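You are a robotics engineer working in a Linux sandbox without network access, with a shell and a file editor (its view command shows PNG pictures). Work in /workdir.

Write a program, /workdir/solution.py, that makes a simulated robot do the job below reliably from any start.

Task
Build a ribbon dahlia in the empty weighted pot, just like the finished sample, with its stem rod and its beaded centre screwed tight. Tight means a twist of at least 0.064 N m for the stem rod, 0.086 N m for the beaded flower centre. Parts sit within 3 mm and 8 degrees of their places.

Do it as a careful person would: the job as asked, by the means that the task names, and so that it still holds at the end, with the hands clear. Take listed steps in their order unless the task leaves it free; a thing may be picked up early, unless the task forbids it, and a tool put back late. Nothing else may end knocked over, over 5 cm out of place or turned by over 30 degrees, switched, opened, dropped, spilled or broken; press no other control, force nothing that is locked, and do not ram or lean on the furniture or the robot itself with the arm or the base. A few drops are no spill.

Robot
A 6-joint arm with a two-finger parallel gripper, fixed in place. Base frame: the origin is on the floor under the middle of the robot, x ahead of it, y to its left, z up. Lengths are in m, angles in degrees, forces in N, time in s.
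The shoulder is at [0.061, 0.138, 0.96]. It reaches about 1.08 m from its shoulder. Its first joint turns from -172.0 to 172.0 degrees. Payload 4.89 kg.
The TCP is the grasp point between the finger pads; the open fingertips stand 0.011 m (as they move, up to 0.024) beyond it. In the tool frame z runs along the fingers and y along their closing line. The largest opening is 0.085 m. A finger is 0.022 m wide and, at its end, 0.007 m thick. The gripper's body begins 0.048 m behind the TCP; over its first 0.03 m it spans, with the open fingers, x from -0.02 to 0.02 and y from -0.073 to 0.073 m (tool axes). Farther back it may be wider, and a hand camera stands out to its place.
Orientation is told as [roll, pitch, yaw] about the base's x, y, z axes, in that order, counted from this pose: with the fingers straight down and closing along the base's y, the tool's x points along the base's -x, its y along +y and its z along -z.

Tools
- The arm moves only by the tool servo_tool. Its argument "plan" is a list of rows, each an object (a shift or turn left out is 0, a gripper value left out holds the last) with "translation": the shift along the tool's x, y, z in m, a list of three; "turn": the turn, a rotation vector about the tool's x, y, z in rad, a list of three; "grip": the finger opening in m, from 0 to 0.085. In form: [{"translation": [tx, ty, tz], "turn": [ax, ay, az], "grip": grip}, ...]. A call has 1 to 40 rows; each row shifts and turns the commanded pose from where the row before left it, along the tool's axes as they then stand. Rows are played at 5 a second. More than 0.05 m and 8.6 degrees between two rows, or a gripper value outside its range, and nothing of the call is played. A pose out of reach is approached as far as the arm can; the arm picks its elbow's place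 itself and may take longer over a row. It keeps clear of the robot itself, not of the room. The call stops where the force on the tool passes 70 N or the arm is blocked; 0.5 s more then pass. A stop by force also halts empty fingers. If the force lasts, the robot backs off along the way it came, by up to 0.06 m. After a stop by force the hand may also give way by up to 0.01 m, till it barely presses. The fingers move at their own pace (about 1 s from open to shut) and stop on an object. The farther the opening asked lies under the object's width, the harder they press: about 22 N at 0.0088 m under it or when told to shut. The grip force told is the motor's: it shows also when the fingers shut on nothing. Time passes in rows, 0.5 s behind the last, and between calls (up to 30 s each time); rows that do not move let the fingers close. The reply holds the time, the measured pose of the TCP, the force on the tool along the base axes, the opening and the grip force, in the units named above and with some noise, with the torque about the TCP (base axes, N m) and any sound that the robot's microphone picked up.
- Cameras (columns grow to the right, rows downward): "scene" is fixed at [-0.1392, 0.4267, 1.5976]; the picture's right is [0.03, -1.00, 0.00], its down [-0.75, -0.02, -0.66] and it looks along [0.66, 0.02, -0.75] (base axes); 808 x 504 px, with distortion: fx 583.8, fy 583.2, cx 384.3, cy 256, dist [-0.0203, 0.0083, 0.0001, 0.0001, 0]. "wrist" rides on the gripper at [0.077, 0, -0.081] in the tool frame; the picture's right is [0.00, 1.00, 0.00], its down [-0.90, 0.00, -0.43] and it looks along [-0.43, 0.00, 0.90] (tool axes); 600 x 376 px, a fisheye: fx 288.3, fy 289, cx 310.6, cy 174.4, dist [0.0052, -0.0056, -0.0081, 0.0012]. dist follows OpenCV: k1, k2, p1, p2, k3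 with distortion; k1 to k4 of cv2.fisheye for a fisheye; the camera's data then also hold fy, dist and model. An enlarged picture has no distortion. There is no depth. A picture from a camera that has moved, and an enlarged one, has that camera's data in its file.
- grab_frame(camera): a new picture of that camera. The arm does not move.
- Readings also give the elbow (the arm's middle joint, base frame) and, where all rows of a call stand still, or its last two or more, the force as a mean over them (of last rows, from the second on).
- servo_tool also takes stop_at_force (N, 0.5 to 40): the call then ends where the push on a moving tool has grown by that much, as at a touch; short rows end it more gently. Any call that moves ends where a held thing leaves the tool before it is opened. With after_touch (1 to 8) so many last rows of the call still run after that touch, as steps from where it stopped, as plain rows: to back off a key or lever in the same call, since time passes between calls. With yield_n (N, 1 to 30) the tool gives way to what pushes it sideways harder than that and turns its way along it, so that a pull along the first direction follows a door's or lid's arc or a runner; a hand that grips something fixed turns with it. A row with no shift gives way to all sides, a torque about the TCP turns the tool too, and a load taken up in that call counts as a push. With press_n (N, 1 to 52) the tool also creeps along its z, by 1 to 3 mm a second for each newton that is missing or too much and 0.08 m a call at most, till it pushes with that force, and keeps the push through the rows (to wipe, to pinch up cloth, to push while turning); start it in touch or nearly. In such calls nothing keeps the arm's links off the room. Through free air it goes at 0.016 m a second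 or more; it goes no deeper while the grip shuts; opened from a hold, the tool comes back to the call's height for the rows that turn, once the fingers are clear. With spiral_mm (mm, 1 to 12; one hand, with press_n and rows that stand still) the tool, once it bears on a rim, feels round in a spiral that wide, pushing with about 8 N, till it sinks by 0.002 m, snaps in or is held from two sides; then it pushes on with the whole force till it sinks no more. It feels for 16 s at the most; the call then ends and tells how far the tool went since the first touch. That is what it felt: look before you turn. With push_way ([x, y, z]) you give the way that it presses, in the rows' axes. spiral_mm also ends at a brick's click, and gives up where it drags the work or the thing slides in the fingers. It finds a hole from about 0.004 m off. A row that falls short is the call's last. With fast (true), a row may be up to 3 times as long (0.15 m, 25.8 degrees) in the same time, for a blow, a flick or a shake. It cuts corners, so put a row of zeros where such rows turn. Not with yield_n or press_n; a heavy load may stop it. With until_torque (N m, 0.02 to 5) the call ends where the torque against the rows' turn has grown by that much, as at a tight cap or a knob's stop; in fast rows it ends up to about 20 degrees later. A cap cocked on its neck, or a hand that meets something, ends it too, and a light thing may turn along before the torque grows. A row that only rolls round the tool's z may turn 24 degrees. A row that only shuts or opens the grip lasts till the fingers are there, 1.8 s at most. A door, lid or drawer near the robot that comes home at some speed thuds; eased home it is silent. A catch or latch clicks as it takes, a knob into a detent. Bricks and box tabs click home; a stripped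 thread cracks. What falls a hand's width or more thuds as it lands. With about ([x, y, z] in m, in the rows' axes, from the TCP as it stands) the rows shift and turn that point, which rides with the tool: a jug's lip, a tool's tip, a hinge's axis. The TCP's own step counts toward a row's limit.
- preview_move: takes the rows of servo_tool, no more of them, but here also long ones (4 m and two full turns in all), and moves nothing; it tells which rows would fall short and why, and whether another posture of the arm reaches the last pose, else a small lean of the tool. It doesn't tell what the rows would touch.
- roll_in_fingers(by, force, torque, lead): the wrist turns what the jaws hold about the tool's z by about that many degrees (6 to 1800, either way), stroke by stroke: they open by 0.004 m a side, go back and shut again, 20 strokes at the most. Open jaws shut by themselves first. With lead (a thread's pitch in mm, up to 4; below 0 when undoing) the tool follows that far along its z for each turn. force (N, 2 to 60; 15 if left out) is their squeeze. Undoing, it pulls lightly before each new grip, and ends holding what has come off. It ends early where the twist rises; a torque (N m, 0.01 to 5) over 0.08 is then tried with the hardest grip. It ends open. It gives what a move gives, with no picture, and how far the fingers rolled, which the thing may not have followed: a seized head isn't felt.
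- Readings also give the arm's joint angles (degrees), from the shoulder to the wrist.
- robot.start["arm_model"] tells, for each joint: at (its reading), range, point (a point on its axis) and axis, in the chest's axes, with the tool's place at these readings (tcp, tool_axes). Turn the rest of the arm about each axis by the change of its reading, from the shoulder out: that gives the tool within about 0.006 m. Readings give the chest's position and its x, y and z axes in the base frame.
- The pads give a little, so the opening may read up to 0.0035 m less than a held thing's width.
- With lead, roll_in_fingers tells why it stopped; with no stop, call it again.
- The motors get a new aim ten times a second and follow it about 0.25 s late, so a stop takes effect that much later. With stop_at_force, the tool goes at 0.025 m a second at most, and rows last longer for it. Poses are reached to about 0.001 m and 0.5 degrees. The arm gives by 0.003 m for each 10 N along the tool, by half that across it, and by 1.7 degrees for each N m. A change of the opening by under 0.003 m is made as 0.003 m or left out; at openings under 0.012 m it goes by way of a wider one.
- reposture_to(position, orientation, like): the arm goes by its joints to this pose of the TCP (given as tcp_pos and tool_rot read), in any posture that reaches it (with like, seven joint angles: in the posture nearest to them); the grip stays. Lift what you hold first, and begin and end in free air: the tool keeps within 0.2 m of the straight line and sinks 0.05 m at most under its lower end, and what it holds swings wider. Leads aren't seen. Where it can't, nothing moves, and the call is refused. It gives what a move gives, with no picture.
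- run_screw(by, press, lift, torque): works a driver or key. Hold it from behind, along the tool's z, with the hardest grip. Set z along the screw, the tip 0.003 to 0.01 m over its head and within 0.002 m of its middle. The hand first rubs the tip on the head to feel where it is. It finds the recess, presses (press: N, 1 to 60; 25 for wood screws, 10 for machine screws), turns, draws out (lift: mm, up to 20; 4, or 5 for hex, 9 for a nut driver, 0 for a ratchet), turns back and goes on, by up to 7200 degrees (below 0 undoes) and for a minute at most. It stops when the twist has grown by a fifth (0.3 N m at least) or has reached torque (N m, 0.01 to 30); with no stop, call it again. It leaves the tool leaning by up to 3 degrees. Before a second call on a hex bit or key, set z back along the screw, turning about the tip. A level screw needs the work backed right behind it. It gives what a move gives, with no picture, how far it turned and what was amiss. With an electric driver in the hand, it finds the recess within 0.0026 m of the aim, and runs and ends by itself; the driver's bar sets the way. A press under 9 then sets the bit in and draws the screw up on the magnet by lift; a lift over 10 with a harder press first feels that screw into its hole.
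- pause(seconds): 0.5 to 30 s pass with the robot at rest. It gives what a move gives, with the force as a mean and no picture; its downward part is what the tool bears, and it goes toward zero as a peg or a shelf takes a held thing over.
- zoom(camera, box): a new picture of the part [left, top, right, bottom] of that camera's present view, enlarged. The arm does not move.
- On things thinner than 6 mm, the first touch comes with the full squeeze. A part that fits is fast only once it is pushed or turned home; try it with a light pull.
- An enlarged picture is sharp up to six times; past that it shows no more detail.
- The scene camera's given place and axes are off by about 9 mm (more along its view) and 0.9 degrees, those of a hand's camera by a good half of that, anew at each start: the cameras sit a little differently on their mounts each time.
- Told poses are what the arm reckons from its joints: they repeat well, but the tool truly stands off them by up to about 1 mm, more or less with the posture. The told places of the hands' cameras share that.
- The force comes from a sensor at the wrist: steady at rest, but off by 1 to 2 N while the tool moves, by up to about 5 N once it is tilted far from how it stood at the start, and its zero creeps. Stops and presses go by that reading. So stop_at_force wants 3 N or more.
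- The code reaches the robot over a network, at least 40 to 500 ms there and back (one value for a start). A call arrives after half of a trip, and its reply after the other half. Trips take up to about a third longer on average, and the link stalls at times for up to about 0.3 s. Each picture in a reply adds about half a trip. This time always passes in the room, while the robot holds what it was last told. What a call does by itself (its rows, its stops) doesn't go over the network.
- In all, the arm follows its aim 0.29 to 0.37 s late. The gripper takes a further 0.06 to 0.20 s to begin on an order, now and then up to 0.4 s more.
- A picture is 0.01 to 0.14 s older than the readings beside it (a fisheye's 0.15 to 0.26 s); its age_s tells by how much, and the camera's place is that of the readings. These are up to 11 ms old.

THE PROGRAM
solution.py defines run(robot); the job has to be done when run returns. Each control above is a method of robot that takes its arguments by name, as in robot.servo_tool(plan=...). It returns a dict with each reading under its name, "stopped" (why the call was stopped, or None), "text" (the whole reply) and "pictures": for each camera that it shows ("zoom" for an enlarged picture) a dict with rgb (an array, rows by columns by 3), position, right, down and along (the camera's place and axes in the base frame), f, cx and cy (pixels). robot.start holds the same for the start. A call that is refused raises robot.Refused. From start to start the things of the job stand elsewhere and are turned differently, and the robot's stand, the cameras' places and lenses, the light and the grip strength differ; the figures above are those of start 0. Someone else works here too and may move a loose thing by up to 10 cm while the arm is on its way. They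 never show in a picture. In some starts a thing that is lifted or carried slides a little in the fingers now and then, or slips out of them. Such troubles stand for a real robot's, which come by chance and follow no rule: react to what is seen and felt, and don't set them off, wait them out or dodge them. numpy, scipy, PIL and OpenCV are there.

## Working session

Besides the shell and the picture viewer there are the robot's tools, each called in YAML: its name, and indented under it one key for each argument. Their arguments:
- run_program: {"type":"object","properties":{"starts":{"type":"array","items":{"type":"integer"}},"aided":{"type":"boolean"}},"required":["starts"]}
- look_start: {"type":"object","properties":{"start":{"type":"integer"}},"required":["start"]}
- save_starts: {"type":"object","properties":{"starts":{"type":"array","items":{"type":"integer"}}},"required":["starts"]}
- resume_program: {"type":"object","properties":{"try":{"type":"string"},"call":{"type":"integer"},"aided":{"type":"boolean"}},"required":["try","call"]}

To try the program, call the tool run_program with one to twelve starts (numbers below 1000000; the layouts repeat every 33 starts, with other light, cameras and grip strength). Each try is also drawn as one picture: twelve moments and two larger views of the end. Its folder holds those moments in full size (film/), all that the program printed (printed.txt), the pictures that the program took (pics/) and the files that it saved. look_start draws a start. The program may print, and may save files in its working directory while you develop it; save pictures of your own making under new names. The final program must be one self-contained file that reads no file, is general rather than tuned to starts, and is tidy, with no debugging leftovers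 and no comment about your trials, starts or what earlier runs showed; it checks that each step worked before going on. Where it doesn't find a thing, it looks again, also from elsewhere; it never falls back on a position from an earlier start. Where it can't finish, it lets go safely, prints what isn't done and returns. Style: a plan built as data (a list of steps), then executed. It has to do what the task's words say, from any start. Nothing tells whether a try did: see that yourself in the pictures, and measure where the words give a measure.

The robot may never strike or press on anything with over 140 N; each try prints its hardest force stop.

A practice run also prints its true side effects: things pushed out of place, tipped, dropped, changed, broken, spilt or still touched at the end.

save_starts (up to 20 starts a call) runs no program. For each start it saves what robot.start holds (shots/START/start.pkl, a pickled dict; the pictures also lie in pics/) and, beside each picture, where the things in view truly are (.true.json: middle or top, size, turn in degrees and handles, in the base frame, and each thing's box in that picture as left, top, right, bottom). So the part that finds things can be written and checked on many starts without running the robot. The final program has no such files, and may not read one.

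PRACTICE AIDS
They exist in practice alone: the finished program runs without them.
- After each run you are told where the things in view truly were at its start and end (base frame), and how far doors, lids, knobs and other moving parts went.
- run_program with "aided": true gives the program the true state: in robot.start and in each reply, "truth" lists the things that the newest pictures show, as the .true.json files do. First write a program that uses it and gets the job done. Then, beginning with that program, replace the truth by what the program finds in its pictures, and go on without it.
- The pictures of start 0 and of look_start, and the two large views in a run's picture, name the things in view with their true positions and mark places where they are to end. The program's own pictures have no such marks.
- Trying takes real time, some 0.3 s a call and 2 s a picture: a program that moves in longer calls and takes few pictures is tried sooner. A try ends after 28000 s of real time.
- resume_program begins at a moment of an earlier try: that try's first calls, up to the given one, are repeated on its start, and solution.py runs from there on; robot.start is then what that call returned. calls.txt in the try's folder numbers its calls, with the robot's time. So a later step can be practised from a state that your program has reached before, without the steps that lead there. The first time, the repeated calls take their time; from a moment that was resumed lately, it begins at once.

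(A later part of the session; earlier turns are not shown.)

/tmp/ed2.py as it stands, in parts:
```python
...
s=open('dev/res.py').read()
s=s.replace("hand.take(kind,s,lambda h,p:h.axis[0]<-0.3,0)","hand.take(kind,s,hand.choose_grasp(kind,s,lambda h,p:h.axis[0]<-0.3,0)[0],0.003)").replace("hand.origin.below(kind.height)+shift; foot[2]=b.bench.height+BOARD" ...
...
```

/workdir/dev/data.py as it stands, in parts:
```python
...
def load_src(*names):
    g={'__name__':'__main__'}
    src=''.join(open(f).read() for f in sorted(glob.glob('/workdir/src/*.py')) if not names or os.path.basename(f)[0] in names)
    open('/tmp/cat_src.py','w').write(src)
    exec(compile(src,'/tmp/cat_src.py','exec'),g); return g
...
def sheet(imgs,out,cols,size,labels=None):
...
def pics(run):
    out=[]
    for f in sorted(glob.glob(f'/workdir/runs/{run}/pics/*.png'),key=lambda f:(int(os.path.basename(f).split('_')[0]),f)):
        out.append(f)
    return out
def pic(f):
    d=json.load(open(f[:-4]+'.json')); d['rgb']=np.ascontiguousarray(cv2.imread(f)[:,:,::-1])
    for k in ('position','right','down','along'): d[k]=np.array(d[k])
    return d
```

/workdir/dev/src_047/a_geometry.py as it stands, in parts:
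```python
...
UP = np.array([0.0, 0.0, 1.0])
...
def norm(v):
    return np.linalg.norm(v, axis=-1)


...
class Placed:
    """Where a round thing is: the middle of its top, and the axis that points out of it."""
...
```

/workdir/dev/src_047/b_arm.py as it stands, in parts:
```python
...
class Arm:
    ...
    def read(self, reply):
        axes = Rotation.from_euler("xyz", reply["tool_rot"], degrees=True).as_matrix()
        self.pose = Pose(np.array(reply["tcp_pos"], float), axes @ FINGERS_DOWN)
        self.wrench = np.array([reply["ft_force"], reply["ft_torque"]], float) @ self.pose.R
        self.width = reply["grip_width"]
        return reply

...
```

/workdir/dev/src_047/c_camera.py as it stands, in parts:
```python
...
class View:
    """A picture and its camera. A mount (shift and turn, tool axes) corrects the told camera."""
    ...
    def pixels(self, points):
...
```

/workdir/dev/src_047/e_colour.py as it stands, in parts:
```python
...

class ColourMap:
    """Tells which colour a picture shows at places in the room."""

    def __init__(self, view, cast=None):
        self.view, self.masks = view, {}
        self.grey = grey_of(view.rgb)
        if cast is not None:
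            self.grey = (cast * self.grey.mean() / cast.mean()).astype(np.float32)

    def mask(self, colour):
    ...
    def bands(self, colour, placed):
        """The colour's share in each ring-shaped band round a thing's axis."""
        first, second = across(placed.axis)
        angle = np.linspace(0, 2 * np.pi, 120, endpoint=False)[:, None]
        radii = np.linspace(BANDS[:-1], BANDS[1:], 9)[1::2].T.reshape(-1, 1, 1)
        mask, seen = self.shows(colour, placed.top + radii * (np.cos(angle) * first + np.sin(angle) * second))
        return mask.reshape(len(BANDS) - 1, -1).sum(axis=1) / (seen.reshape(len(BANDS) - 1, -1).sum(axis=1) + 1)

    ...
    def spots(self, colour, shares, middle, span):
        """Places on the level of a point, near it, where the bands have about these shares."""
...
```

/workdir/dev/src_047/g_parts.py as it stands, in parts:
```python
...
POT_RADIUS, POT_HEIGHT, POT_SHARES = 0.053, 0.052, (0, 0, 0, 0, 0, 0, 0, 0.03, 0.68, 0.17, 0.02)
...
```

View /workdir/runs/047_start500/film.png

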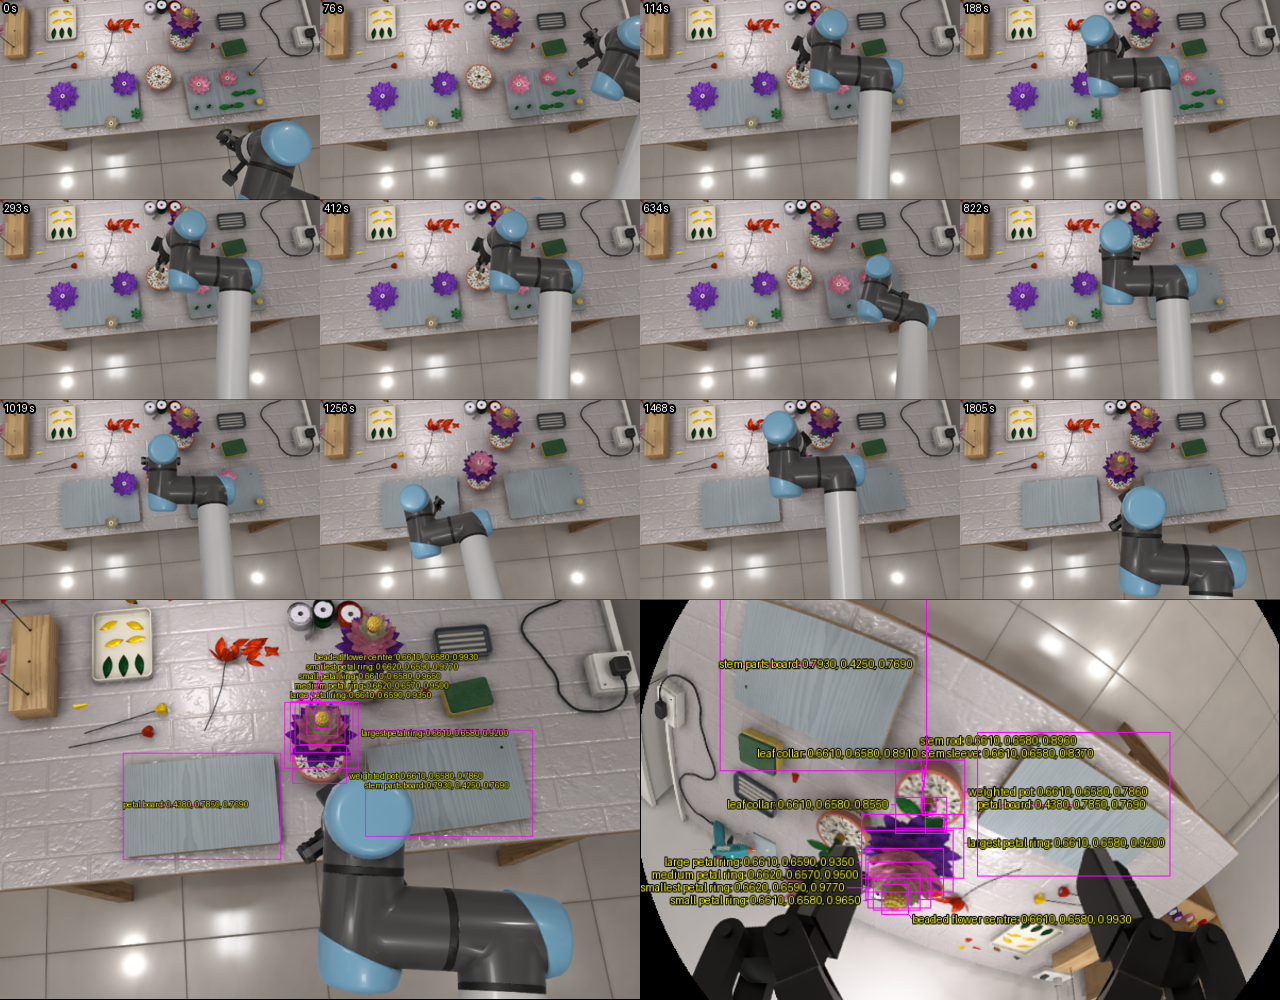

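run_program:
  starts: [506,507,508,509,510,511,512,513,514,515,516]
  aided: false

```text
start 506: the program ran to its end; ended at 1235 s after 728 calls; force stops 0; side effects: none; picture: runs/048_start506/film.png
truly, at the start (base frame, m): weighted pot middle [0.631, 0.548, 0.786], turned -58.0 degrees; stem sleeve middle [0.647, 0.384, 0.789], turned -54.0 degrees; leaf collar middle [0.721, 0.265, 0.785], turned -54.0 degrees; stem sleeve middle [0.677, 0.344, 0.789], turned -54.0 degrees; leaf collar middle [0.795, 0.245, 0.785], turned -54.0 degrees; calyx middle [0.246, 0.69, 0.785], turned -40.0 degrees; largest petal ring middle [0.341, 0.742, 0.785], turned -45.0 degrees; large petal ring middle [0.51, 0.65, 0.787], turned -133.0 degrees; medium petal ring middle [0.739, 0.419, 0.789], turned -54.0 degrees; small petal ring middle [0.818, 0.33, 0.79], turned -54.0 degrees; smallest petal ring middle [0.359, 0.577, 0.789], turned 79.0 degrees; stem rod middle [0.888, 0.251, 0.862], turned -54.0 degrees; beaded flower centre middle [0.787, 0.177, 0.792], turned -54.0 degrees; petal board middle [0.383, 0.668, 0.769], turned -45.0 degrees
truly, at the end (base frame, m): weighted pot middle [0.633, 0.551, 0.786], turned -62.0 degrees; stem sleeve middle [0.633, 0.551, 0.837], turned -38.0 degrees; leaf collar middle [0.633, 0.551, 0.855], turned -58.0 degrees; leaf collar middle [0.633, 0.551, 0.891], turned 34.0 degrees; largest petal ring middle [0.633, 0.551, 0.92], turned -78.0 degrees; large petal ring middle [0.633, 0.551, 0.935], turned -147.0 degrees; medium petal ring middle [0.634, 0.55, 0.95], turned -43.0 degrees; small petal ring middle [0.633, 0.551, 0.965], turned -37.0 degrees; smallest petal ring middle [0.634, 0.552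, 0.977], turned 58.0 degrees; stem rod middle [0.633, 0.551, 0.896], turned 108.0 degrees; beaded flower centre middle [0.633, 0.551, 0.993], turned 96.0 degrees; petal board middle [0.383, 0.668, 0.769], turned -45.0 degrees; stem parts board middle [0.765, 0.316, 0.769], turned -54.0 degrees
The dahlia is built.

start 507: the program ran to its end; ended at 1466 s after 743 calls; force stops 0; side effects: none; picture: runs/048_start507/film.png
truly, at the start (base frame, m): weighted pot middle [0.594, 0.592, 0.786], turned -54.0 degrees; stem sleeve middle [0.651, 0.445, 0.789], turned -51.0 degrees; leaf collar middle [0.73, 0.329, 0.785], turned -51.0 degrees; stem sleeve middle [0.682, 0.406, 0.789], turned -51.0 degrees; leaf collar middle [0.805, 0.312, 0.785], turned -51.0 degrees; calyx middle [0.42, 0.625, 0.785], turned 157.0 degrees; largest petal ring middle [0.352, 0.876, 0.785], turned -133.0 degrees; large petal ring middle [0.51, 0.703, 0.787], turned 44.0 degrees; medium petal ring middle [0.741, 0.484, 0.789], turned -51.0 degrees; small petal ring middle [0.824, 0.398, 0.79], turned -51.0 degrees; smallest petal ring middle [0.369, 0.696, 0.789], turned -45.0 degrees; stem rod middle [0.897, 0.322, 0.862], turned -51.0 degrees; beaded flower centre middle [0.8, 0.244, 0.792], turned -51.0 degrees
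truly, at the end (base frame, m): weighted pot middle [0.597, 0.595, 0.786], turned -59.0 degrees; stem sleeve middle [0.597, 0.595, 0.837], turned -32.0 degrees; leaf collar middle [0.597, 0.595, 0.855], turned -60.0 degrees; leaf collar middle [0.596, 0.595, 0.891], turned 32.0 degrees; largest petal ring middle [0.597, 0.594, 0.92], turned -160.0 degrees; large petal ring middle [0.597, 0.594, 0.935], turned 34.0 degrees; medium petal ring middle [0.597, 0.593, 0.95], turned -55.0 degrees; small petal ring middle [0.597, 0.594, 0.965], turned -34.0 degrees; smallest petal ring middle [0.597, 0.593, 0.977], turned -69.0 degrees; stem rod middle [0.597, 0.595, 0.896], turned 110.0 degrees; beaded flower centre middle [0.597, 0.595, 0.993], turned 92.0 degrees
find the empty pot: the pot is not where it was seen
The dahlia is built.

start 508: the program ran to its end; ended at 1254 s after 764 calls; force stops 0; side effects: none; picture: runs/048_start508/film.png
truly, at the start (base frame, m): weighted pot middle [0.549, 0.621, 0.786], turned -46.0 degrees; stem sleeve middle [0.571, 0.446, 0.789], turned -47.0 degrees; leaf collar middle [0.659, 0.336, 0.785], turned -47.0 degrees; stem sleeve middle [0.605, 0.409, 0.789], turned -47.0 degrees; leaf collar middle [0.735, 0.324, 0.785], turned -47.0 degrees; calyx middle [0.338, 0.597, 0.77], turned 20.0 degrees; largest petal ring middle [0.257, 0.836, 0.785], turned 32.0 degrees; large petal ring middle [0.451, 0.736, 0.787], turned -67.0 degrees; medium petal ring middle [0.659, 0.491, 0.789], turned -47.0 degrees; small petal ring middle [0.747, 0.411, 0.79], turned -47.0 degrees; smallest petal ring middle [0.285, 0.667, 0.789], turned -42.0 degrees; stem rod middle [0.826, 0.341, 0.862], turned -47.0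 degrees; beaded flower centre middle [0.734, 0.256, 0.792], turned -47.0 degrees; stem parts board middle [0.697, 0.392, 0.769], turned -47.0 degrees
truly, at the end (base frame, m): weighted pot middle [0.539, 0.62, 0.786], turned -66.0 degrees; stem sleeve middle [0.539, 0.62, 0.837], turned -70.0 degrees; leaf collar middle [0.539, 0.62, 0.855], turned -67.0 degrees; leaf collar middle [0.539, 0.62, 0.891], turned 20.0 degrees; largest petal ring middle [0.538, 0.62, 0.92], turned -30.0 degrees; large petal ring middle [0.539, 0.62, 0.935], turned -107.0 degrees; medium petal ring middle [0.539, 0.619, 0.95], turned -71.0 degrees; small petal ring middle [0.539, 0.62, 0.965], turned -65.0 degrees; smallest petal ring middle [0.538, 0.619, 0.977], turned -99.0 degrees; stem rod middle [0.539, 0.62, 0.896], turned 99.0 degrees; beaded flower centre middle [0.539, 0.62, 0.993], turned 50.0 degrees; stem parts board middle [0.697, 0.392, 0.769], turned -47.0 degrees; petal board middle [0.333, 0.742, 0.769], turned -41.0 degrees
The dahlia is built.

start 509: the program ran to its end; ended at 1229 s after 760 calls; force stops 0; side effects: none; picture: runs/048_start509/film.png
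truly, at the start (base frame, m): weighted pot middle [0.612, 0.535, 0.786], turned -46.0 degrees; stem sleeve middle [0.632, 0.393, 0.789], turned -52.0 degrees; leaf collar middle [0.71, 0.277, 0.785], turned -52.0 degrees; stem sleeve middle [0.663, 0.354, 0.789], turned -52.0 degrees; leaf collar middle [0.785, 0.259, 0.785], turned -52.0 degrees; calyx middle [0.404, 0.557, 0.785], turned -101.0 degrees; largest petal ring middle [0.342, 0.779, 0.785], turned -44.0 degrees; large petal ring middle [0.483, 0.67, 0.787], turned -111.0 degrees; medium petal ring middle [0.723, 0.431, 0.789], turned -52.0 degrees; small petal ring middle [0.804, 0.345, 0.79], turned -52.0 degrees; smallest petal ring middle [0.287, 0.672, 0.789], turned 87.0 degrees; stem rod middle [0.877, 0.269, 0.862], turned -52.0 degrees; beaded flower centre middle [0.78, 0.191, 0.792], turned -52.0 degrees; petal board middle [0.386, 0.706, 0.769], turned -44.0 degrees
truly, at the end (base frame, m): weighted pot middle [0.619, 0.534, 0.786], turned -63.0 degrees; leaf collar middle [0.619, 0.534, 0.855], turned -99.0 degrees; leaf collar middle [0.619, 0.534, 0.891], turned -9.0 degrees; largest petal ring middle [0.619, 0.535, 0.92], turned -111.0 degrees; large petal ring middle [0.619, 0.534, 0.935], turned -168.0 degrees; medium petal ring middle [0.619, 0.533, 0.95], turned -84.0 degrees; small petal ring middle [0.619, 0.534, 0.965], turned -79.0 degrees; smallest petal ring middle [0.62, 0.534, 0.977], turned -4.0 degrees; stem rod middle [0.619, 0.534, 0.896], turned 96.0 degrees; beaded flower centre middle [0.619, 0.534, 0.993], turned 52.0 degrees; stem parts board middle [0.753, 0.329, 0.769], turned -52.0 degrees
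The dahlia is built.

start 510: the program ran to its end; ended at 153 s after 107 calls; force stops 0; side effects: none; picture: runs/048_start510/film.png
truly, at the start (base frame, m): weighted pot middle [0.579, 0.664, 0.786], turned -50.0 degrees; stem sleeve middle [0.608, 0.503, 0.789], turned -44.0 degrees; leaf collar middle [0.7, 0.397, 0.785], turned -44.0 degrees; stem sleeve middle [0.644, 0.468, 0.789], turned -44.0 degrees; leaf collar middle [0.777, 0.39, 0.785], turned -44.0 degrees; calyx middle [0.41, 0.641, 0.785], turned 57.0 degrees; largest petal ring middle [0.266, 0.923, 0.782], turned -106.0 degrees; large petal ring middle [0.46, 0.761, 0.787], turned -41.0 degrees; medium petal ring middle [0.693, 0.552, 0.789], turned -44.0 degrees; small petal ring middle [0.785, 0.477, 0.79], turned -44.0 degrees; smallest petal ring middle [0.317, 0.736, 0.789], turned -44.0 degrees; stem rod middle [0.867, 0.411, 0.862], turned -44.0 degrees; beaded flower centre middle [0.78, 0.321, 0.792], turned -44.0 degrees
truly, at the end (base frame, m): weighted pot middle [0.579, 0.664, 0.786], turned -50.0 degrees; stem sleeve middle [0.608, 0.503, 0.789], turned -44.0 degrees; leaf collar middle [0.7, 0.397, 0.785], turned -44.0 degrees; stem sleeve middle [0.644, 0.468, 0.789], turned -44.0 degrees; leaf collar middle [0.777, 0.39, 0.785], turned -44.0 degrees; calyx middle [0.41, 0.641, 0.785], turned 57.0 degrees; largest petal ring middle [0.266, 0.923, 0.782], turned -106.0 degrees; large petal ring middle [0.46, 0.761, 0.787], turned -41.0 degrees; medium petal ring middle [0.693, 0.552, 0.789], turned -44.0 degrees; small petal ring middle [0.785, 0.477, 0.79], turned -44.0 degrees; smallest petal ring middle [0.317, 0.736, 0.789], turned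 -44.0 degrees; stem rod middle [0.867, 0.411, 0.862], turned -44.0 degrees; beaded flower centre middle [0.78, 0.321, 0.792], turned -44.0 degrees; finished dahlia middle [0.779, 0.695, 0.884], turned -20.0 degrees; petal board middle [0.374, 0.797, 0.769], turned -41.0 degrees; stem parts board middle [0.736, 0.455, 0.769], turned -44.0 degrees
find the empty pot: the pot is not where it was seen
find the empty pot: the pot is not where it was seen
find the empty pot: the pot is not where it was seen
find the empty pot: the pot is not where it was seen
find the empty pot: the pot is not where it was seen
Not done: find the empty pot; stand the stem rod in the pot; screw the stem rod down; tighten the stem rod; slide the stem sleeve on the rod; slide the leaf collar on the rod; slide the stem sleeve on the rod; slide the leaf collar on the rod; cross the leaves; slide the calyx on the rod; slide the largest petal ring on the rod; slide the large petal ring on the rod; slide the medium petal ring on the rod; slide the small petal ring on the rod; slide the smallest petal ring on the rod; set the beaded centre on the rod; screw the beaded centre down; tighten the beaded centre; look the flower over and clear the hand

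start 511: the program ran to its end; ended at 1416 s after 774 calls; force stops 0; side effects: none; picture: runs/048_start511/film.png
truly, at the start (base frame, m): weighted pot middle [0.588, 0.57, 0.786], turned -42.0 degrees; stem sleeve middle [0.603, 0.415, 0.789], turned -46.0 degrees; leaf collar middle [0.692, 0.307, 0.785], turned -46.0 degrees; stem sleeve middle [0.638, 0.379, 0.789], turned -46.0 degrees; leaf collar middle [0.769, 0.298, 0.785], turned -46.0 degrees; calyx middle [0.402, 0.633, 0.785], turned -138.0 degrees; largest petal ring middle [0.276, 0.837, 0.785], turned -85.0 degrees; large petal ring middle [0.464, 0.728, 0.787], turned -122.0 degrees; medium petal ring middle [0.689, 0.463, 0.789], turned -46.0 degrees; small petal ring middle [0.779, 0.384, 0.79], turned -46.0 degrees; smallest petal ring middle [0.298, 0.624, 0.779], turned -33.0 degrees; stem rod middle [0.859, 0.316, 0.862], turned -46.0 degrees; beaded flower centre middle [0.77, 0.229, 0.792], turned -46.0 degrees; petal board middle [0.345, 0.729, 0.769], turned -44.0 degrees
truly, at the end (base frame, m): weighted pot middle [0.59, 0.567, 0.786], turned -46.0 degrees; leaf collar middle [0.59, 0.567, 0.891], turned 37.0 degrees; stem sleeve middle [0.59, 0.567, 0.837], turned -31.0 degrees; leaf collar middle [0.59, 0.567, 0.855], turned -49.0 degrees; largest petal ring middle [0.59, 0.567, 0.92], turned -117.0 degrees; large petal ring middle [0.59, 0.567, 0.935], turned -141.0 degrees; medium petal ring middle [0.591, 0.566, 0.95], turned -40.0 degrees; small petal ring middle [0.59, 0.567, 0.965], turned -36.0 degrees; smallest petal ring middle [0.59, 0.566, 0.977], turned -99.0 degrees; stem rod middle [0.59, 0.567, 0.896], turned 114.0 degrees; beaded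 flower centre middle [0.59, 0.567, 0.993], turned 81.0 degrees; stem parts board middle [0.729, 0.364, 0.769], turned -46.0 degrees
The dahlia is built.

start 512: the program ran to its end; ended at 1449 s after 752 calls; force stops 0; side effects: none; picture: runs/048_start512/film.png
truly, at the start (base frame, m): weighted pot middle [0.65, 0.577, 0.786], turned -56.0 degrees; stem sleeve middle [0.667, 0.425, 0.789], turned -44.0 degrees; leaf collar middle [0.759, 0.319, 0.785], turned -44.0 degrees; stem sleeve middle [0.702, 0.39, 0.789], turned -44.0 degrees; leaf collar middle [0.835, 0.312, 0.785], turned -44.0 degrees; calyx middle [0.34, 0.647, 0.769], turned 18.0 degrees; largest petal ring middle [0.334, 0.896, 0.781], turned 132.0 degrees; large petal ring middle [0.434, 0.781, 0.787], turned 131.0 degrees; medium petal ring middle [0.752, 0.475, 0.789], turned -44.0 degrees; small petal ring middle [0.844, 0.399, 0.79], turned -44.0 degrees; smallest petal ring middle [0.281, 0.727, 0.777], turned 174.0 degrees; stem rod middle [0.926, 0.333, 0.862], turned -44.0 degrees; beaded flower centre middle [0.838, 0.243, 0.792], turned -44.0 degrees; petal board middle [0.41, 0.743, 0.769], turned -50.0 degrees
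truly, at the end (base frame, m): weighted pot middle [0.643, 0.578, 0.786], turned -70.0 degrees; leaf collar middle [0.643, 0.578, 0.855], turned -87.0 degrees; stem sleeve middle [0.643, 0.578, 0.837], turned -61.0 degrees; leaf collar middle [0.643, 0.578, 0.891], turned 2.0 degrees; largest petal ring middle [0.643, 0.578, 0.92], turned 23.0 degrees; large petal ring middle [0.643, 0.578, 0.935], turned 79.0 degrees; medium petal ring middle [0.643, 0.577, 0.95], turned -65.0 degrees; small petal ring middle [0.643, 0.578, 0.965], turned -66.0 degrees; smallest petal ring middle [0.643, 0.58, 0.977], turned 70.0 degrees; stem rod middle [0.643, 0.578, 0.896], turned 85.0 degrees; beaded flower centre middle [0.643, 0.578, 0.993], turned 67.0 degrees; stem parts board middle [0.794, 0.377, 0.769], turned -44.0 degrees
The dahlia is built.

start 513: the program ran to its end; ended at 1250 s after 749 calls; force stops 0; side effects: none; picture: runs/048_start513/film.png
truly, at the start (base frame, m): weighted pot middle [0.543, 0.683, 0.786], turned -62.0 degrees; stem sleeve middle [0.565, 0.519, 0.789], turned -43.0 degrees; leaf collar middle [0.659, 0.415, 0.785], turned -43.0 degrees; stem sleeve middle [0.601, 0.484, 0.789], turned -43.0 degrees; leaf collar middle [0.736, 0.408, 0.785], turned -43.0 degrees; calyx middle [0.239, 0.732, 0.767], turned -16.0 degrees; largest petal ring middle [0.297, 0.918, 0.785], turned 147.0 degrees; large petal ring middle [0.39, 0.79, 0.787], turned -47.0 degrees; medium petal ring middle [0.649, 0.57, 0.789], turned -43.0 degrees; small petal ring middle [0.742, 0.495, 0.79], turned -43.0 degrees; smallest petal ring middle [0.188, 0.802, 0.777], turned -66.0 degrees; stem rod middle [0.825, 0.43, 0.862],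 turned -43.0 degrees; beaded flower centre middle [0.74, 0.34, 0.792], turned -43.0 degrees
truly, at the end (base frame, m): weighted pot middle [0.551, 0.684, 0.786], turned -78.0 degrees; leaf collar middle [0.551, 0.684, 0.855], turned -100.0 degrees; leaf collar middle [0.551, 0.684, 0.891], turned -6.0 degrees; largest petal ring middle [0.551, 0.684, 0.92], turned 84.0 degrees; large petal ring middle [0.551, 0.685, 0.935], turned -92.0 degrees; medium petal ring middle [0.552, 0.683, 0.95], turned -70.0 degrees; small petal ring middle [0.551, 0.685, 0.965], turned -58.0 degrees; smallest petal ring middle [0.55, 0.685, 0.977], turned 146.0 degrees; stem rod middle [0.551, 0.684, 0.896], turned 106.0 degrees; beaded flower centre middle [0.551, 0.684, 0.993], turned 18.0 degrees; stem parts board middle [0.693, 0.473, 0.769], turned -43.0 degrees
The dahlia is built.

start 514: the program ran to its end; ended at 1244 s after 748 calls; force stops 0; side effects: none; picture: runs/048_start514/film.png
truly, at the start (base frame, m): weighted pot middle [0.577, 0.644, 0.786], turned -40.0 degrees; stem sleeve middle [0.581, 0.441, 0.789], turned -50.0 degrees; leaf collar middle [0.662, 0.327, 0.785], turned -50.0 degrees; stem sleeve middle [0.613, 0.403, 0.789], turned -50.0 degrees; leaf collar middle [0.738, 0.312, 0.785], turned -50.0 degrees; calyx middle [0.343, 0.581, 0.77], turned 61.0 degrees; largest petal ring middle [0.177, 0.826, 0.785], turned 42.0 degrees; large petal ring middle [0.411, 0.747, 0.787], turned 103.0 degrees; medium petal ring middle [0.671, 0.482, 0.789], turned -50.0 degrees; small petal ring middle [0.754, 0.398, 0.79], turned -50.0 degrees; smallest petal ring middle [0.257, 0.667, 0.778], turned 161.0 degrees; stem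 rod middle [0.829, 0.324, 0.862], turned -50.0 degrees; beaded flower centre middle [0.734, 0.243, 0.792], turned -50.0 degrees; petal board middle [0.31, 0.77, 0.769], turned -48.0 degrees
truly, at the end (base frame, m): weighted pot middle [0.578, 0.638, 0.786], turned -50.0 degrees; stem sleeve middle [0.578, 0.639, 0.837], turned -37.0 degrees; leaf collar middle [0.579, 0.638, 0.891], turned 22.0 degrees; leaf collar middle [0.578, 0.639, 0.855], turned -67.0 degrees; largest petal ring middle [0.579, 0.638, 0.92], turned 0.0 degrees; large petal ring middle [0.578, 0.638, 0.935], turned 76.0 degrees; medium petal ring middle [0.579, 0.637, 0.95], turned -50.0 degrees; small petal ring middle [0.578, 0.638, 0.965], turned -40.0 degrees; smallest petal ring middle [0.578, 0.64, 0.977], turned 94.0 degrees; stem rod middle [0.578, 0.638, 0.896], turned 109.0 degrees; beaded flower centre middle [0.578, 0.638, 0.993], turned 91.0 degrees; stem parts board middle [0.703, 0.381, 0.769], turned -50.0 degrees
find the empty pot: the pot is not where it was seen
The dahlia is built.

start 515: the program ran to its end; ended at 1248 s after 745 calls; force stops 0; side effects: none; picture: runs/048_start515/film.png
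truly, at the start (base frame, m): weighted pot middle [0.593, 0.592, 0.786], turned -37.0 degrees; stem sleeve middle [0.597, 0.394, 0.789], turned -48.0 degrees; leaf collar middle [0.683, 0.283, 0.785], turned -48.0 degrees; stem sleeve middle [0.63, 0.357, 0.789], turned -48.0 degrees; leaf collar middle [0.759, 0.271, 0.785], turned -48.0 degrees; calyx middle [0.376, 0.614, 0.785], turned -108.0 degrees; largest petal ring middle [0.299, 0.797, 0.785], turned -39.0 degrees; large petal ring middle [0.459, 0.707, 0.787], turned -131.0 degrees; medium petal ring middle [0.685, 0.438, 0.789], turned -48.0 degrees; small petal ring middle [0.772, 0.357, 0.79], turned -48.0 degrees; smallest petal ring middle [0.224, 0.692, 0.78], turned 88.0 degrees; stem rod middle [0.85, 0.286, 0.862], turned -48.0 degrees; beaded flower centre middle [0.758, 0.202, 0.792], turned -48.0 degrees; petal board middle [0.349, 0.729, 0.769], turned -39.0 degrees
truly, at the end (base frame, m): weighted pot middle [0.586, 0.584, 0.786], turned -56.0 degrees; leaf collar middle [0.586, 0.585, 0.855], turned -113.0 degrees; largest petal ring middle [0.586, 0.585, 0.92], turned -131.0 degrees; large petal ring middle [0.586, 0.585, 0.935], turned 149.0 degrees; medium petal ring middle [0.586, 0.583, 0.95], turned -101.0 degrees; small petal ring middle [0.586, 0.585, 0.965], turned -97.0 degrees; smallest petal ring middle [0.586, 0.583, 0.977], turned -93.0 degrees; beaded flower centre middle [0.586, 0.584, 0.993], turned -19.0 degrees; stem parts board middle [0.722, 0.338, 0.769], turned -48.0 degrees
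The dahlia is built.

start 516: the program ran to its end; ended at 1465 s after 812 calls; force stops 0; side effects: none; picture: runs/048_start516/film.png
truly, at the start (base frame, m): weighted pot middle [0.63, 0.623, 0.786], turned -33.0 degrees; stem sleeve middle [0.681, 0.503, 0.789], turned -52.0 degrees; leaf collar middle [0.759, 0.386, 0.785], turned -52.0 degrees; stem sleeve middle [0.712, 0.464, 0.789], turned -52.0 degrees; leaf collar middle [0.834, 0.369, 0.785], turned -52.0 degrees; calyx middle [0.422, 0.648, 0.785], turned -176.0 degrees; largest petal ring middle [0.355, 0.864, 0.785], turned -142.0 degrees; large petal ring middle [0.511, 0.728, 0.787], turned -48.0 degrees; medium petal ring middle [0.772, 0.541, 0.789], turned -52.0 degrees; small petal ring middle [0.853, 0.454, 0.79], turned -52.0 degrees; smallest petal ring middle [0.391, 0.731, 0.789], turned -48.0 degrees; stem rod middle [0.926, 0.378, 0.862], turned -52.0 degrees; beaded flower centre middle [0.828, 0.3, 0.792], turned -52.0 degrees; petal board middle [0.43, 0.774, 0.769], turned -48.0 degrees
truly, at the end (base frame, m): weighted pot middle [0.625, 0.623, 0.786], turned -42.0 degrees; stem sleeve middle [0.625, 0.624, 0.837], turned -75.0 degrees; leaf collar middle [0.625, 0.623, 0.855], turned -68.0 degrees; leaf collar middle [0.625, 0.624, 0.891], turned 17.0 degrees; largest petal ring middle [0.625, 0.624, 0.92], turned 176.0 degrees; large petal ring middle [0.625, 0.624, 0.935], turned -48.0 degrees; medium petal ring middle [0.626, 0.622, 0.95], turned -62.0 degrees; small petal ring middle [0.625, 0.624, 0.965], turned -54.0 degrees; smallest petal ring middle [0.625, 0.622, 0.977], turned -119.0 degrees; stem rod middle [0.625, 0.623, 0.896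], turned 72.0 degrees; beaded flower centre middle [0.625, 0.623, 0.993], turned -19.0 degrees
The dahlia is built.
```

```bash
cd /workdir && ls runs/048_start510/pics | head -80; head -40 runs/048_start510/calls.txt | cut -c1-150; cat dev/data.py
```

```text
000_scene.json
000_scene.png
000_wrist.json
000_wrist.png
001_wrist.json
001_wrist.png
003_wrist.json
003_wrist.png
004_zoom.json
004_zoom.png
007_wrist.json
007_wrist.png
008_zoom.json
008_zoom.png
010_wrist.json
010_wrist.png
011_zoom.json
011_zoom.png
014_wrist.json
014_wrist.png
015_zoom.json
015_zoom.png
018_wrist.json
018_wrist.png
022_wrist.json
022_wrist.png
023_zoom.json
023_zoom.png
025_wrist.json
025_wrist.png
026_zoom.json
026_zoom.png
029_wrist.json
029_wrist.png
030_zoom.json
030_zoom.png
032_wrist.json
032_wrist.png
033_zoom.json
033_zoom.png
036_wrist.json
036_wrist.png
037_zoom.json
037_zoom.png
040_wrist.json
040_wrist.png
044_wrist.json
044_wrist.png
045_zoom.json
045_zoom.png
047_wrist.json
047_wrist.png
048_zoom.json
048_zoom.png
051_wrist.json
051_wrist.png
052_zoom.json
052_zoom.png
054_wrist.json
054_wrist.png
055_zoom.json
055_zoom.png
058_wrist.json
058_wrist.png
059_zoom.json
059_zoom.png
061_wrist.json
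061_wrist.png
062_zoom.json
062_zoom.png
064_wrist.json
064_wrist.png
065_zoom.json
065_zoom.png
068_wrist.json
068_wrist.png
072_wrist.json
072_wrist.png
073_zoom.json
073_zoom.png
1 0.1 s grab_frame
2 4.2 s servo_tool
3 4.4 s grab_frame
4 4.8 s zoom
5 7.4 s servo_tool
6 7.6 s grab_frame
7 8.0 s zoom
8 10.6 s servo_tool
9 10.8 s grab_frame
10 11.2 s zoom
11 13.8 s servo_tool
12 14.0 s grab_frame
13 14.4 s zoom
14 22.5 s servo_tool
15 22.7 s grab_frame
16 24.0 s servo_tool
17 28.6 s servo_tool
18 28.9 s grab_frame
19 29.2 s zoom
20 32.0 s servo_tool
21 32.2 s grab_frame
22 32.6 s zoom
23 35.1 s servo_tool
24 35.4 s grab_frame
25 35.8 s zoom
26 38.3 s servo_tool
27 38.6 s grab_frame
28 39.0 s zoom
29 41.5 s servo_tool
30 41.8 s grab_frame
31 42.1 s zoom
32 49.7 s servo_tool
33 49.9 s grab_frame
34 51.2 s servo_tool
35 57.5 s servo_tool
36 57.7 s grab_frame
37 58.1 s zoom
38 60.9 s servo_tool
39 61.1 s grab_frame
40 61.5 s zoom
import pickle,numpy as np,glob,os,sys
def load_src(*names):
    g={'__name__':'__main__'}
    src=''.join(open(f).read() for f in sorted(glob.glob('/workdir/src/*.py')) if not names or os.path.basename(f)[0] in names)
    open('/tmp/cat_src.py','w').write(src)
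    exec(compile(src,'/tmp/cat_src.py','exec'),g); return g
RUNS={17:'015_start17',**{s:f'016_start{s}' for s in (0,5,8,18,22,27,31,32)}}
def data(s): return pickle.load(open(f'/workdir/runs/{RUNS[s]}/data.pkl','rb'))
def sheet(imgs,out,cols,size,labels=None):
    from PIL import Image,ImageDraw
    h=int(size*max(i.shape[0]/i.shape[1] for i in imgs)); rows=(len(imgs)+cols-1)//cols
    im=Image.new('RGB',(cols*size,rows*h))
    for i,a in enumerate(imgs):
        a=Image.fromarray(np.ascontiguousarray(a)); a=a.resize((size,int(a.size[1]*size/a.size[0])),Image.LANCZOS)
        if labels: ImageDraw.Draw(a).text((3,3),str(labels[i]),fill=(255,255,0))
        im.paste(a,((i%cols)*size,(i//cols)*h))
    im.save(out)
import json,cv2
def pics(run):
    out=[]
    for f in sorted(glob.glob(f'/workdir/runs/{run}/pics/*.png'),key=lambda f:(int(os.path.basename(f).split('_')[0]),f)):
        out.append(f)
    return out
def pic(f):
    d=json.load(open(f[:-4]+'.json')); d['rgb']=np.ascontiguousarray(cv2.imread(f)[:,:,::-1])
    for k in ('position','right','down','along'): d[k]=np.array(d[k])
    return d
```

View /workdir/runs/048_start510/film.png

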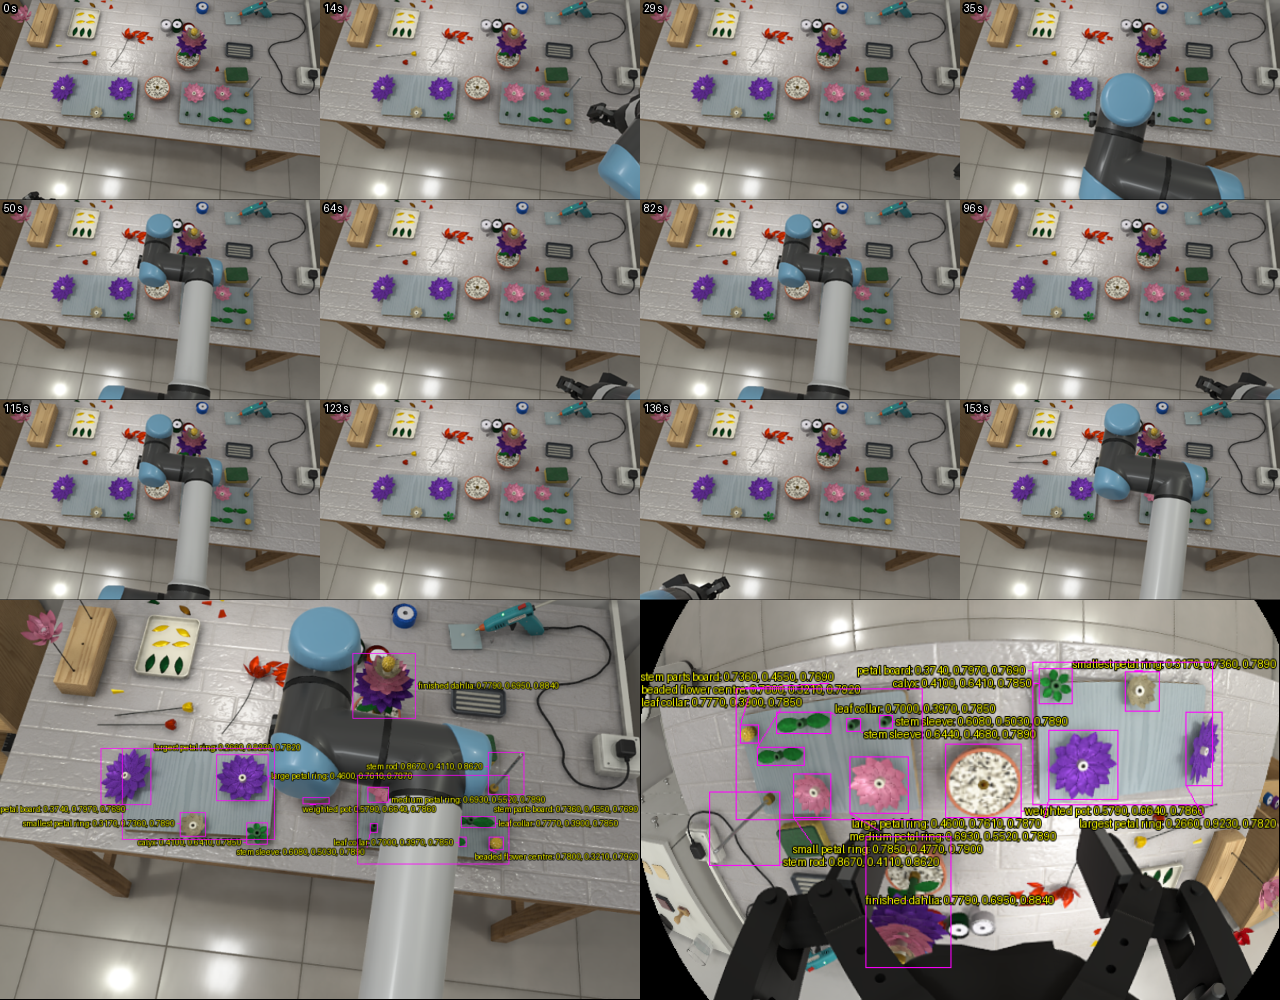

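```bash
cd /workdir && cat > dev/t_pot.py <<'EOF'
from data import *
new=load_src()
old={'__name__':'__main__'}; exec(compile(''.join(open(f).read() for f in sorted(glob.glob('/workdir/dev/src_046/*.py'))),'old','exec'),old)
globals().update(new)
ims=[];lab=[]
for run,place in (('048_start510',(0.579,0.664)),('048_start507',(0.594,0.592)),('048_start514',(0.577,0.644)),('048_start506',(0.631,0.548))):
    fs=pics(run)[:60]
    # close wide views: a wrist picture low over the pot
    for f in fs:
        if 'wrist' not in f: continue
        p=pic(f)
        if p['position'][2]>1.1 or norm(p['position'][:2]-place)>0.15: continue
        pl=np.array([*place,0.812])
        cm=ColourMap(View(p))
        print(run,os.path.basename(f),'grey',cm.grey.round(),'new',[(round(m,2),q[:2].round(3).tolist()) for m,q in cm.spots('clay',POT_SHARES,pl,0.173)],
          'old',[(round(m,2)) for m,q in old['ColourMap'](old['View'](p)).spots('clay',POT_SHARES,pl,0.173)], cm.bands('clay',Placed(pl,UP)).round(2))
        px=View(p).pixels(pl).astype(int); x,y=px
        sl=np.s_[max(0,y-80):y+80,x-80:x+80]
        if len(ims)<16 and sum(l.startswith(run[-3:]) for l in lab)<4:
            ims+= [p['rgb'][sl],np.repeat((cm.mask('clay')[sl]*255).astype(np.uint8)[...,None],3,2)]; lab+=[run[-3:]+os.path.basename(f)[:4],run[-3:]]
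sheet(ims,'/tmp/s.png',4,300,lab)
EOF
cd dev && python3 t_pot.py 2>&1 | cut -c1-220
```

```text
048_start510 018_wrist.png grey [214. 219. 220.] new [] old [] [0.   0.03 0.04 0.02 0.02 0.03 0.04 0.39 0.39 0.   0.  ]
048_start510 040_wrist.png grey [194. 199. 200.] new [] old [] [0.   0.05 0.04 0.03 0.04 0.04 0.04 0.38 0.38 0.   0.  ]
048_start510 068_wrist.png grey [181. 185. 186.] new [] old [] [0.   0.   0.   0.   0.   0.   0.   0.35 0.37 0.   0.  ]
048_start510 096_wrist.png grey [188. 192. 193.] new [] old [] [0.   0.06 0.03 0.02 0.04 0.02 0.04 0.36 0.38 0.   0.  ]
048_start507 018_wrist.png grey [191. 185. 179.] new [] old [] [0.01 0.04 0.14 0.27 0.21 0.14 0.09 0.25 0.43 0.16 0.03]
048_start507 040_wrist.png grey [187. 180. 175.] new [(0.36, [0.598, 0.584])] old [0.36] [0.01 0.04 0.11 0.17 0.13 0.08 0.05 0.19 0.41 0.16 0.01]
048_start507 229_wrist.png grey [173. 161. 152.] new [(0.27, [0.594, 0.59])] old [0.27] [0.   0.   0.   0.   0.01 0.02 0.02 0.02 0.56 0.19 0.  ]
048_start507 319_wrist.png grey [153. 142. 134.] new [(0.38, [0.592, 0.59])] old [0.38] [0.  0.  0.  0.  0.  0.  0.  0.  0.4 0.2 0. ]
048_start514 018_wrist.png grey [198. 184. 179.] new [] old [] [0.   0.12 0.23 0.16 0.2  0.12 0.06 0.16 0.59 0.   0.  ]
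048_start514 040_wrist.png grey [173. 161. 156.] new [(0.25, [0.575, 0.644])] old [0.25] [0.   0.   0.   0.   0.   0.   0.   0.08 0.58 0.   0.  ]
048_start506 018_wrist.png grey [244. 233. 231.] new [(0.28, [0.628, 0.551])] old [0.28] [0.   0.01 0.03 0.02 0.03 0.04 0.05 0.19 0.52 0.05 0.  ]
```

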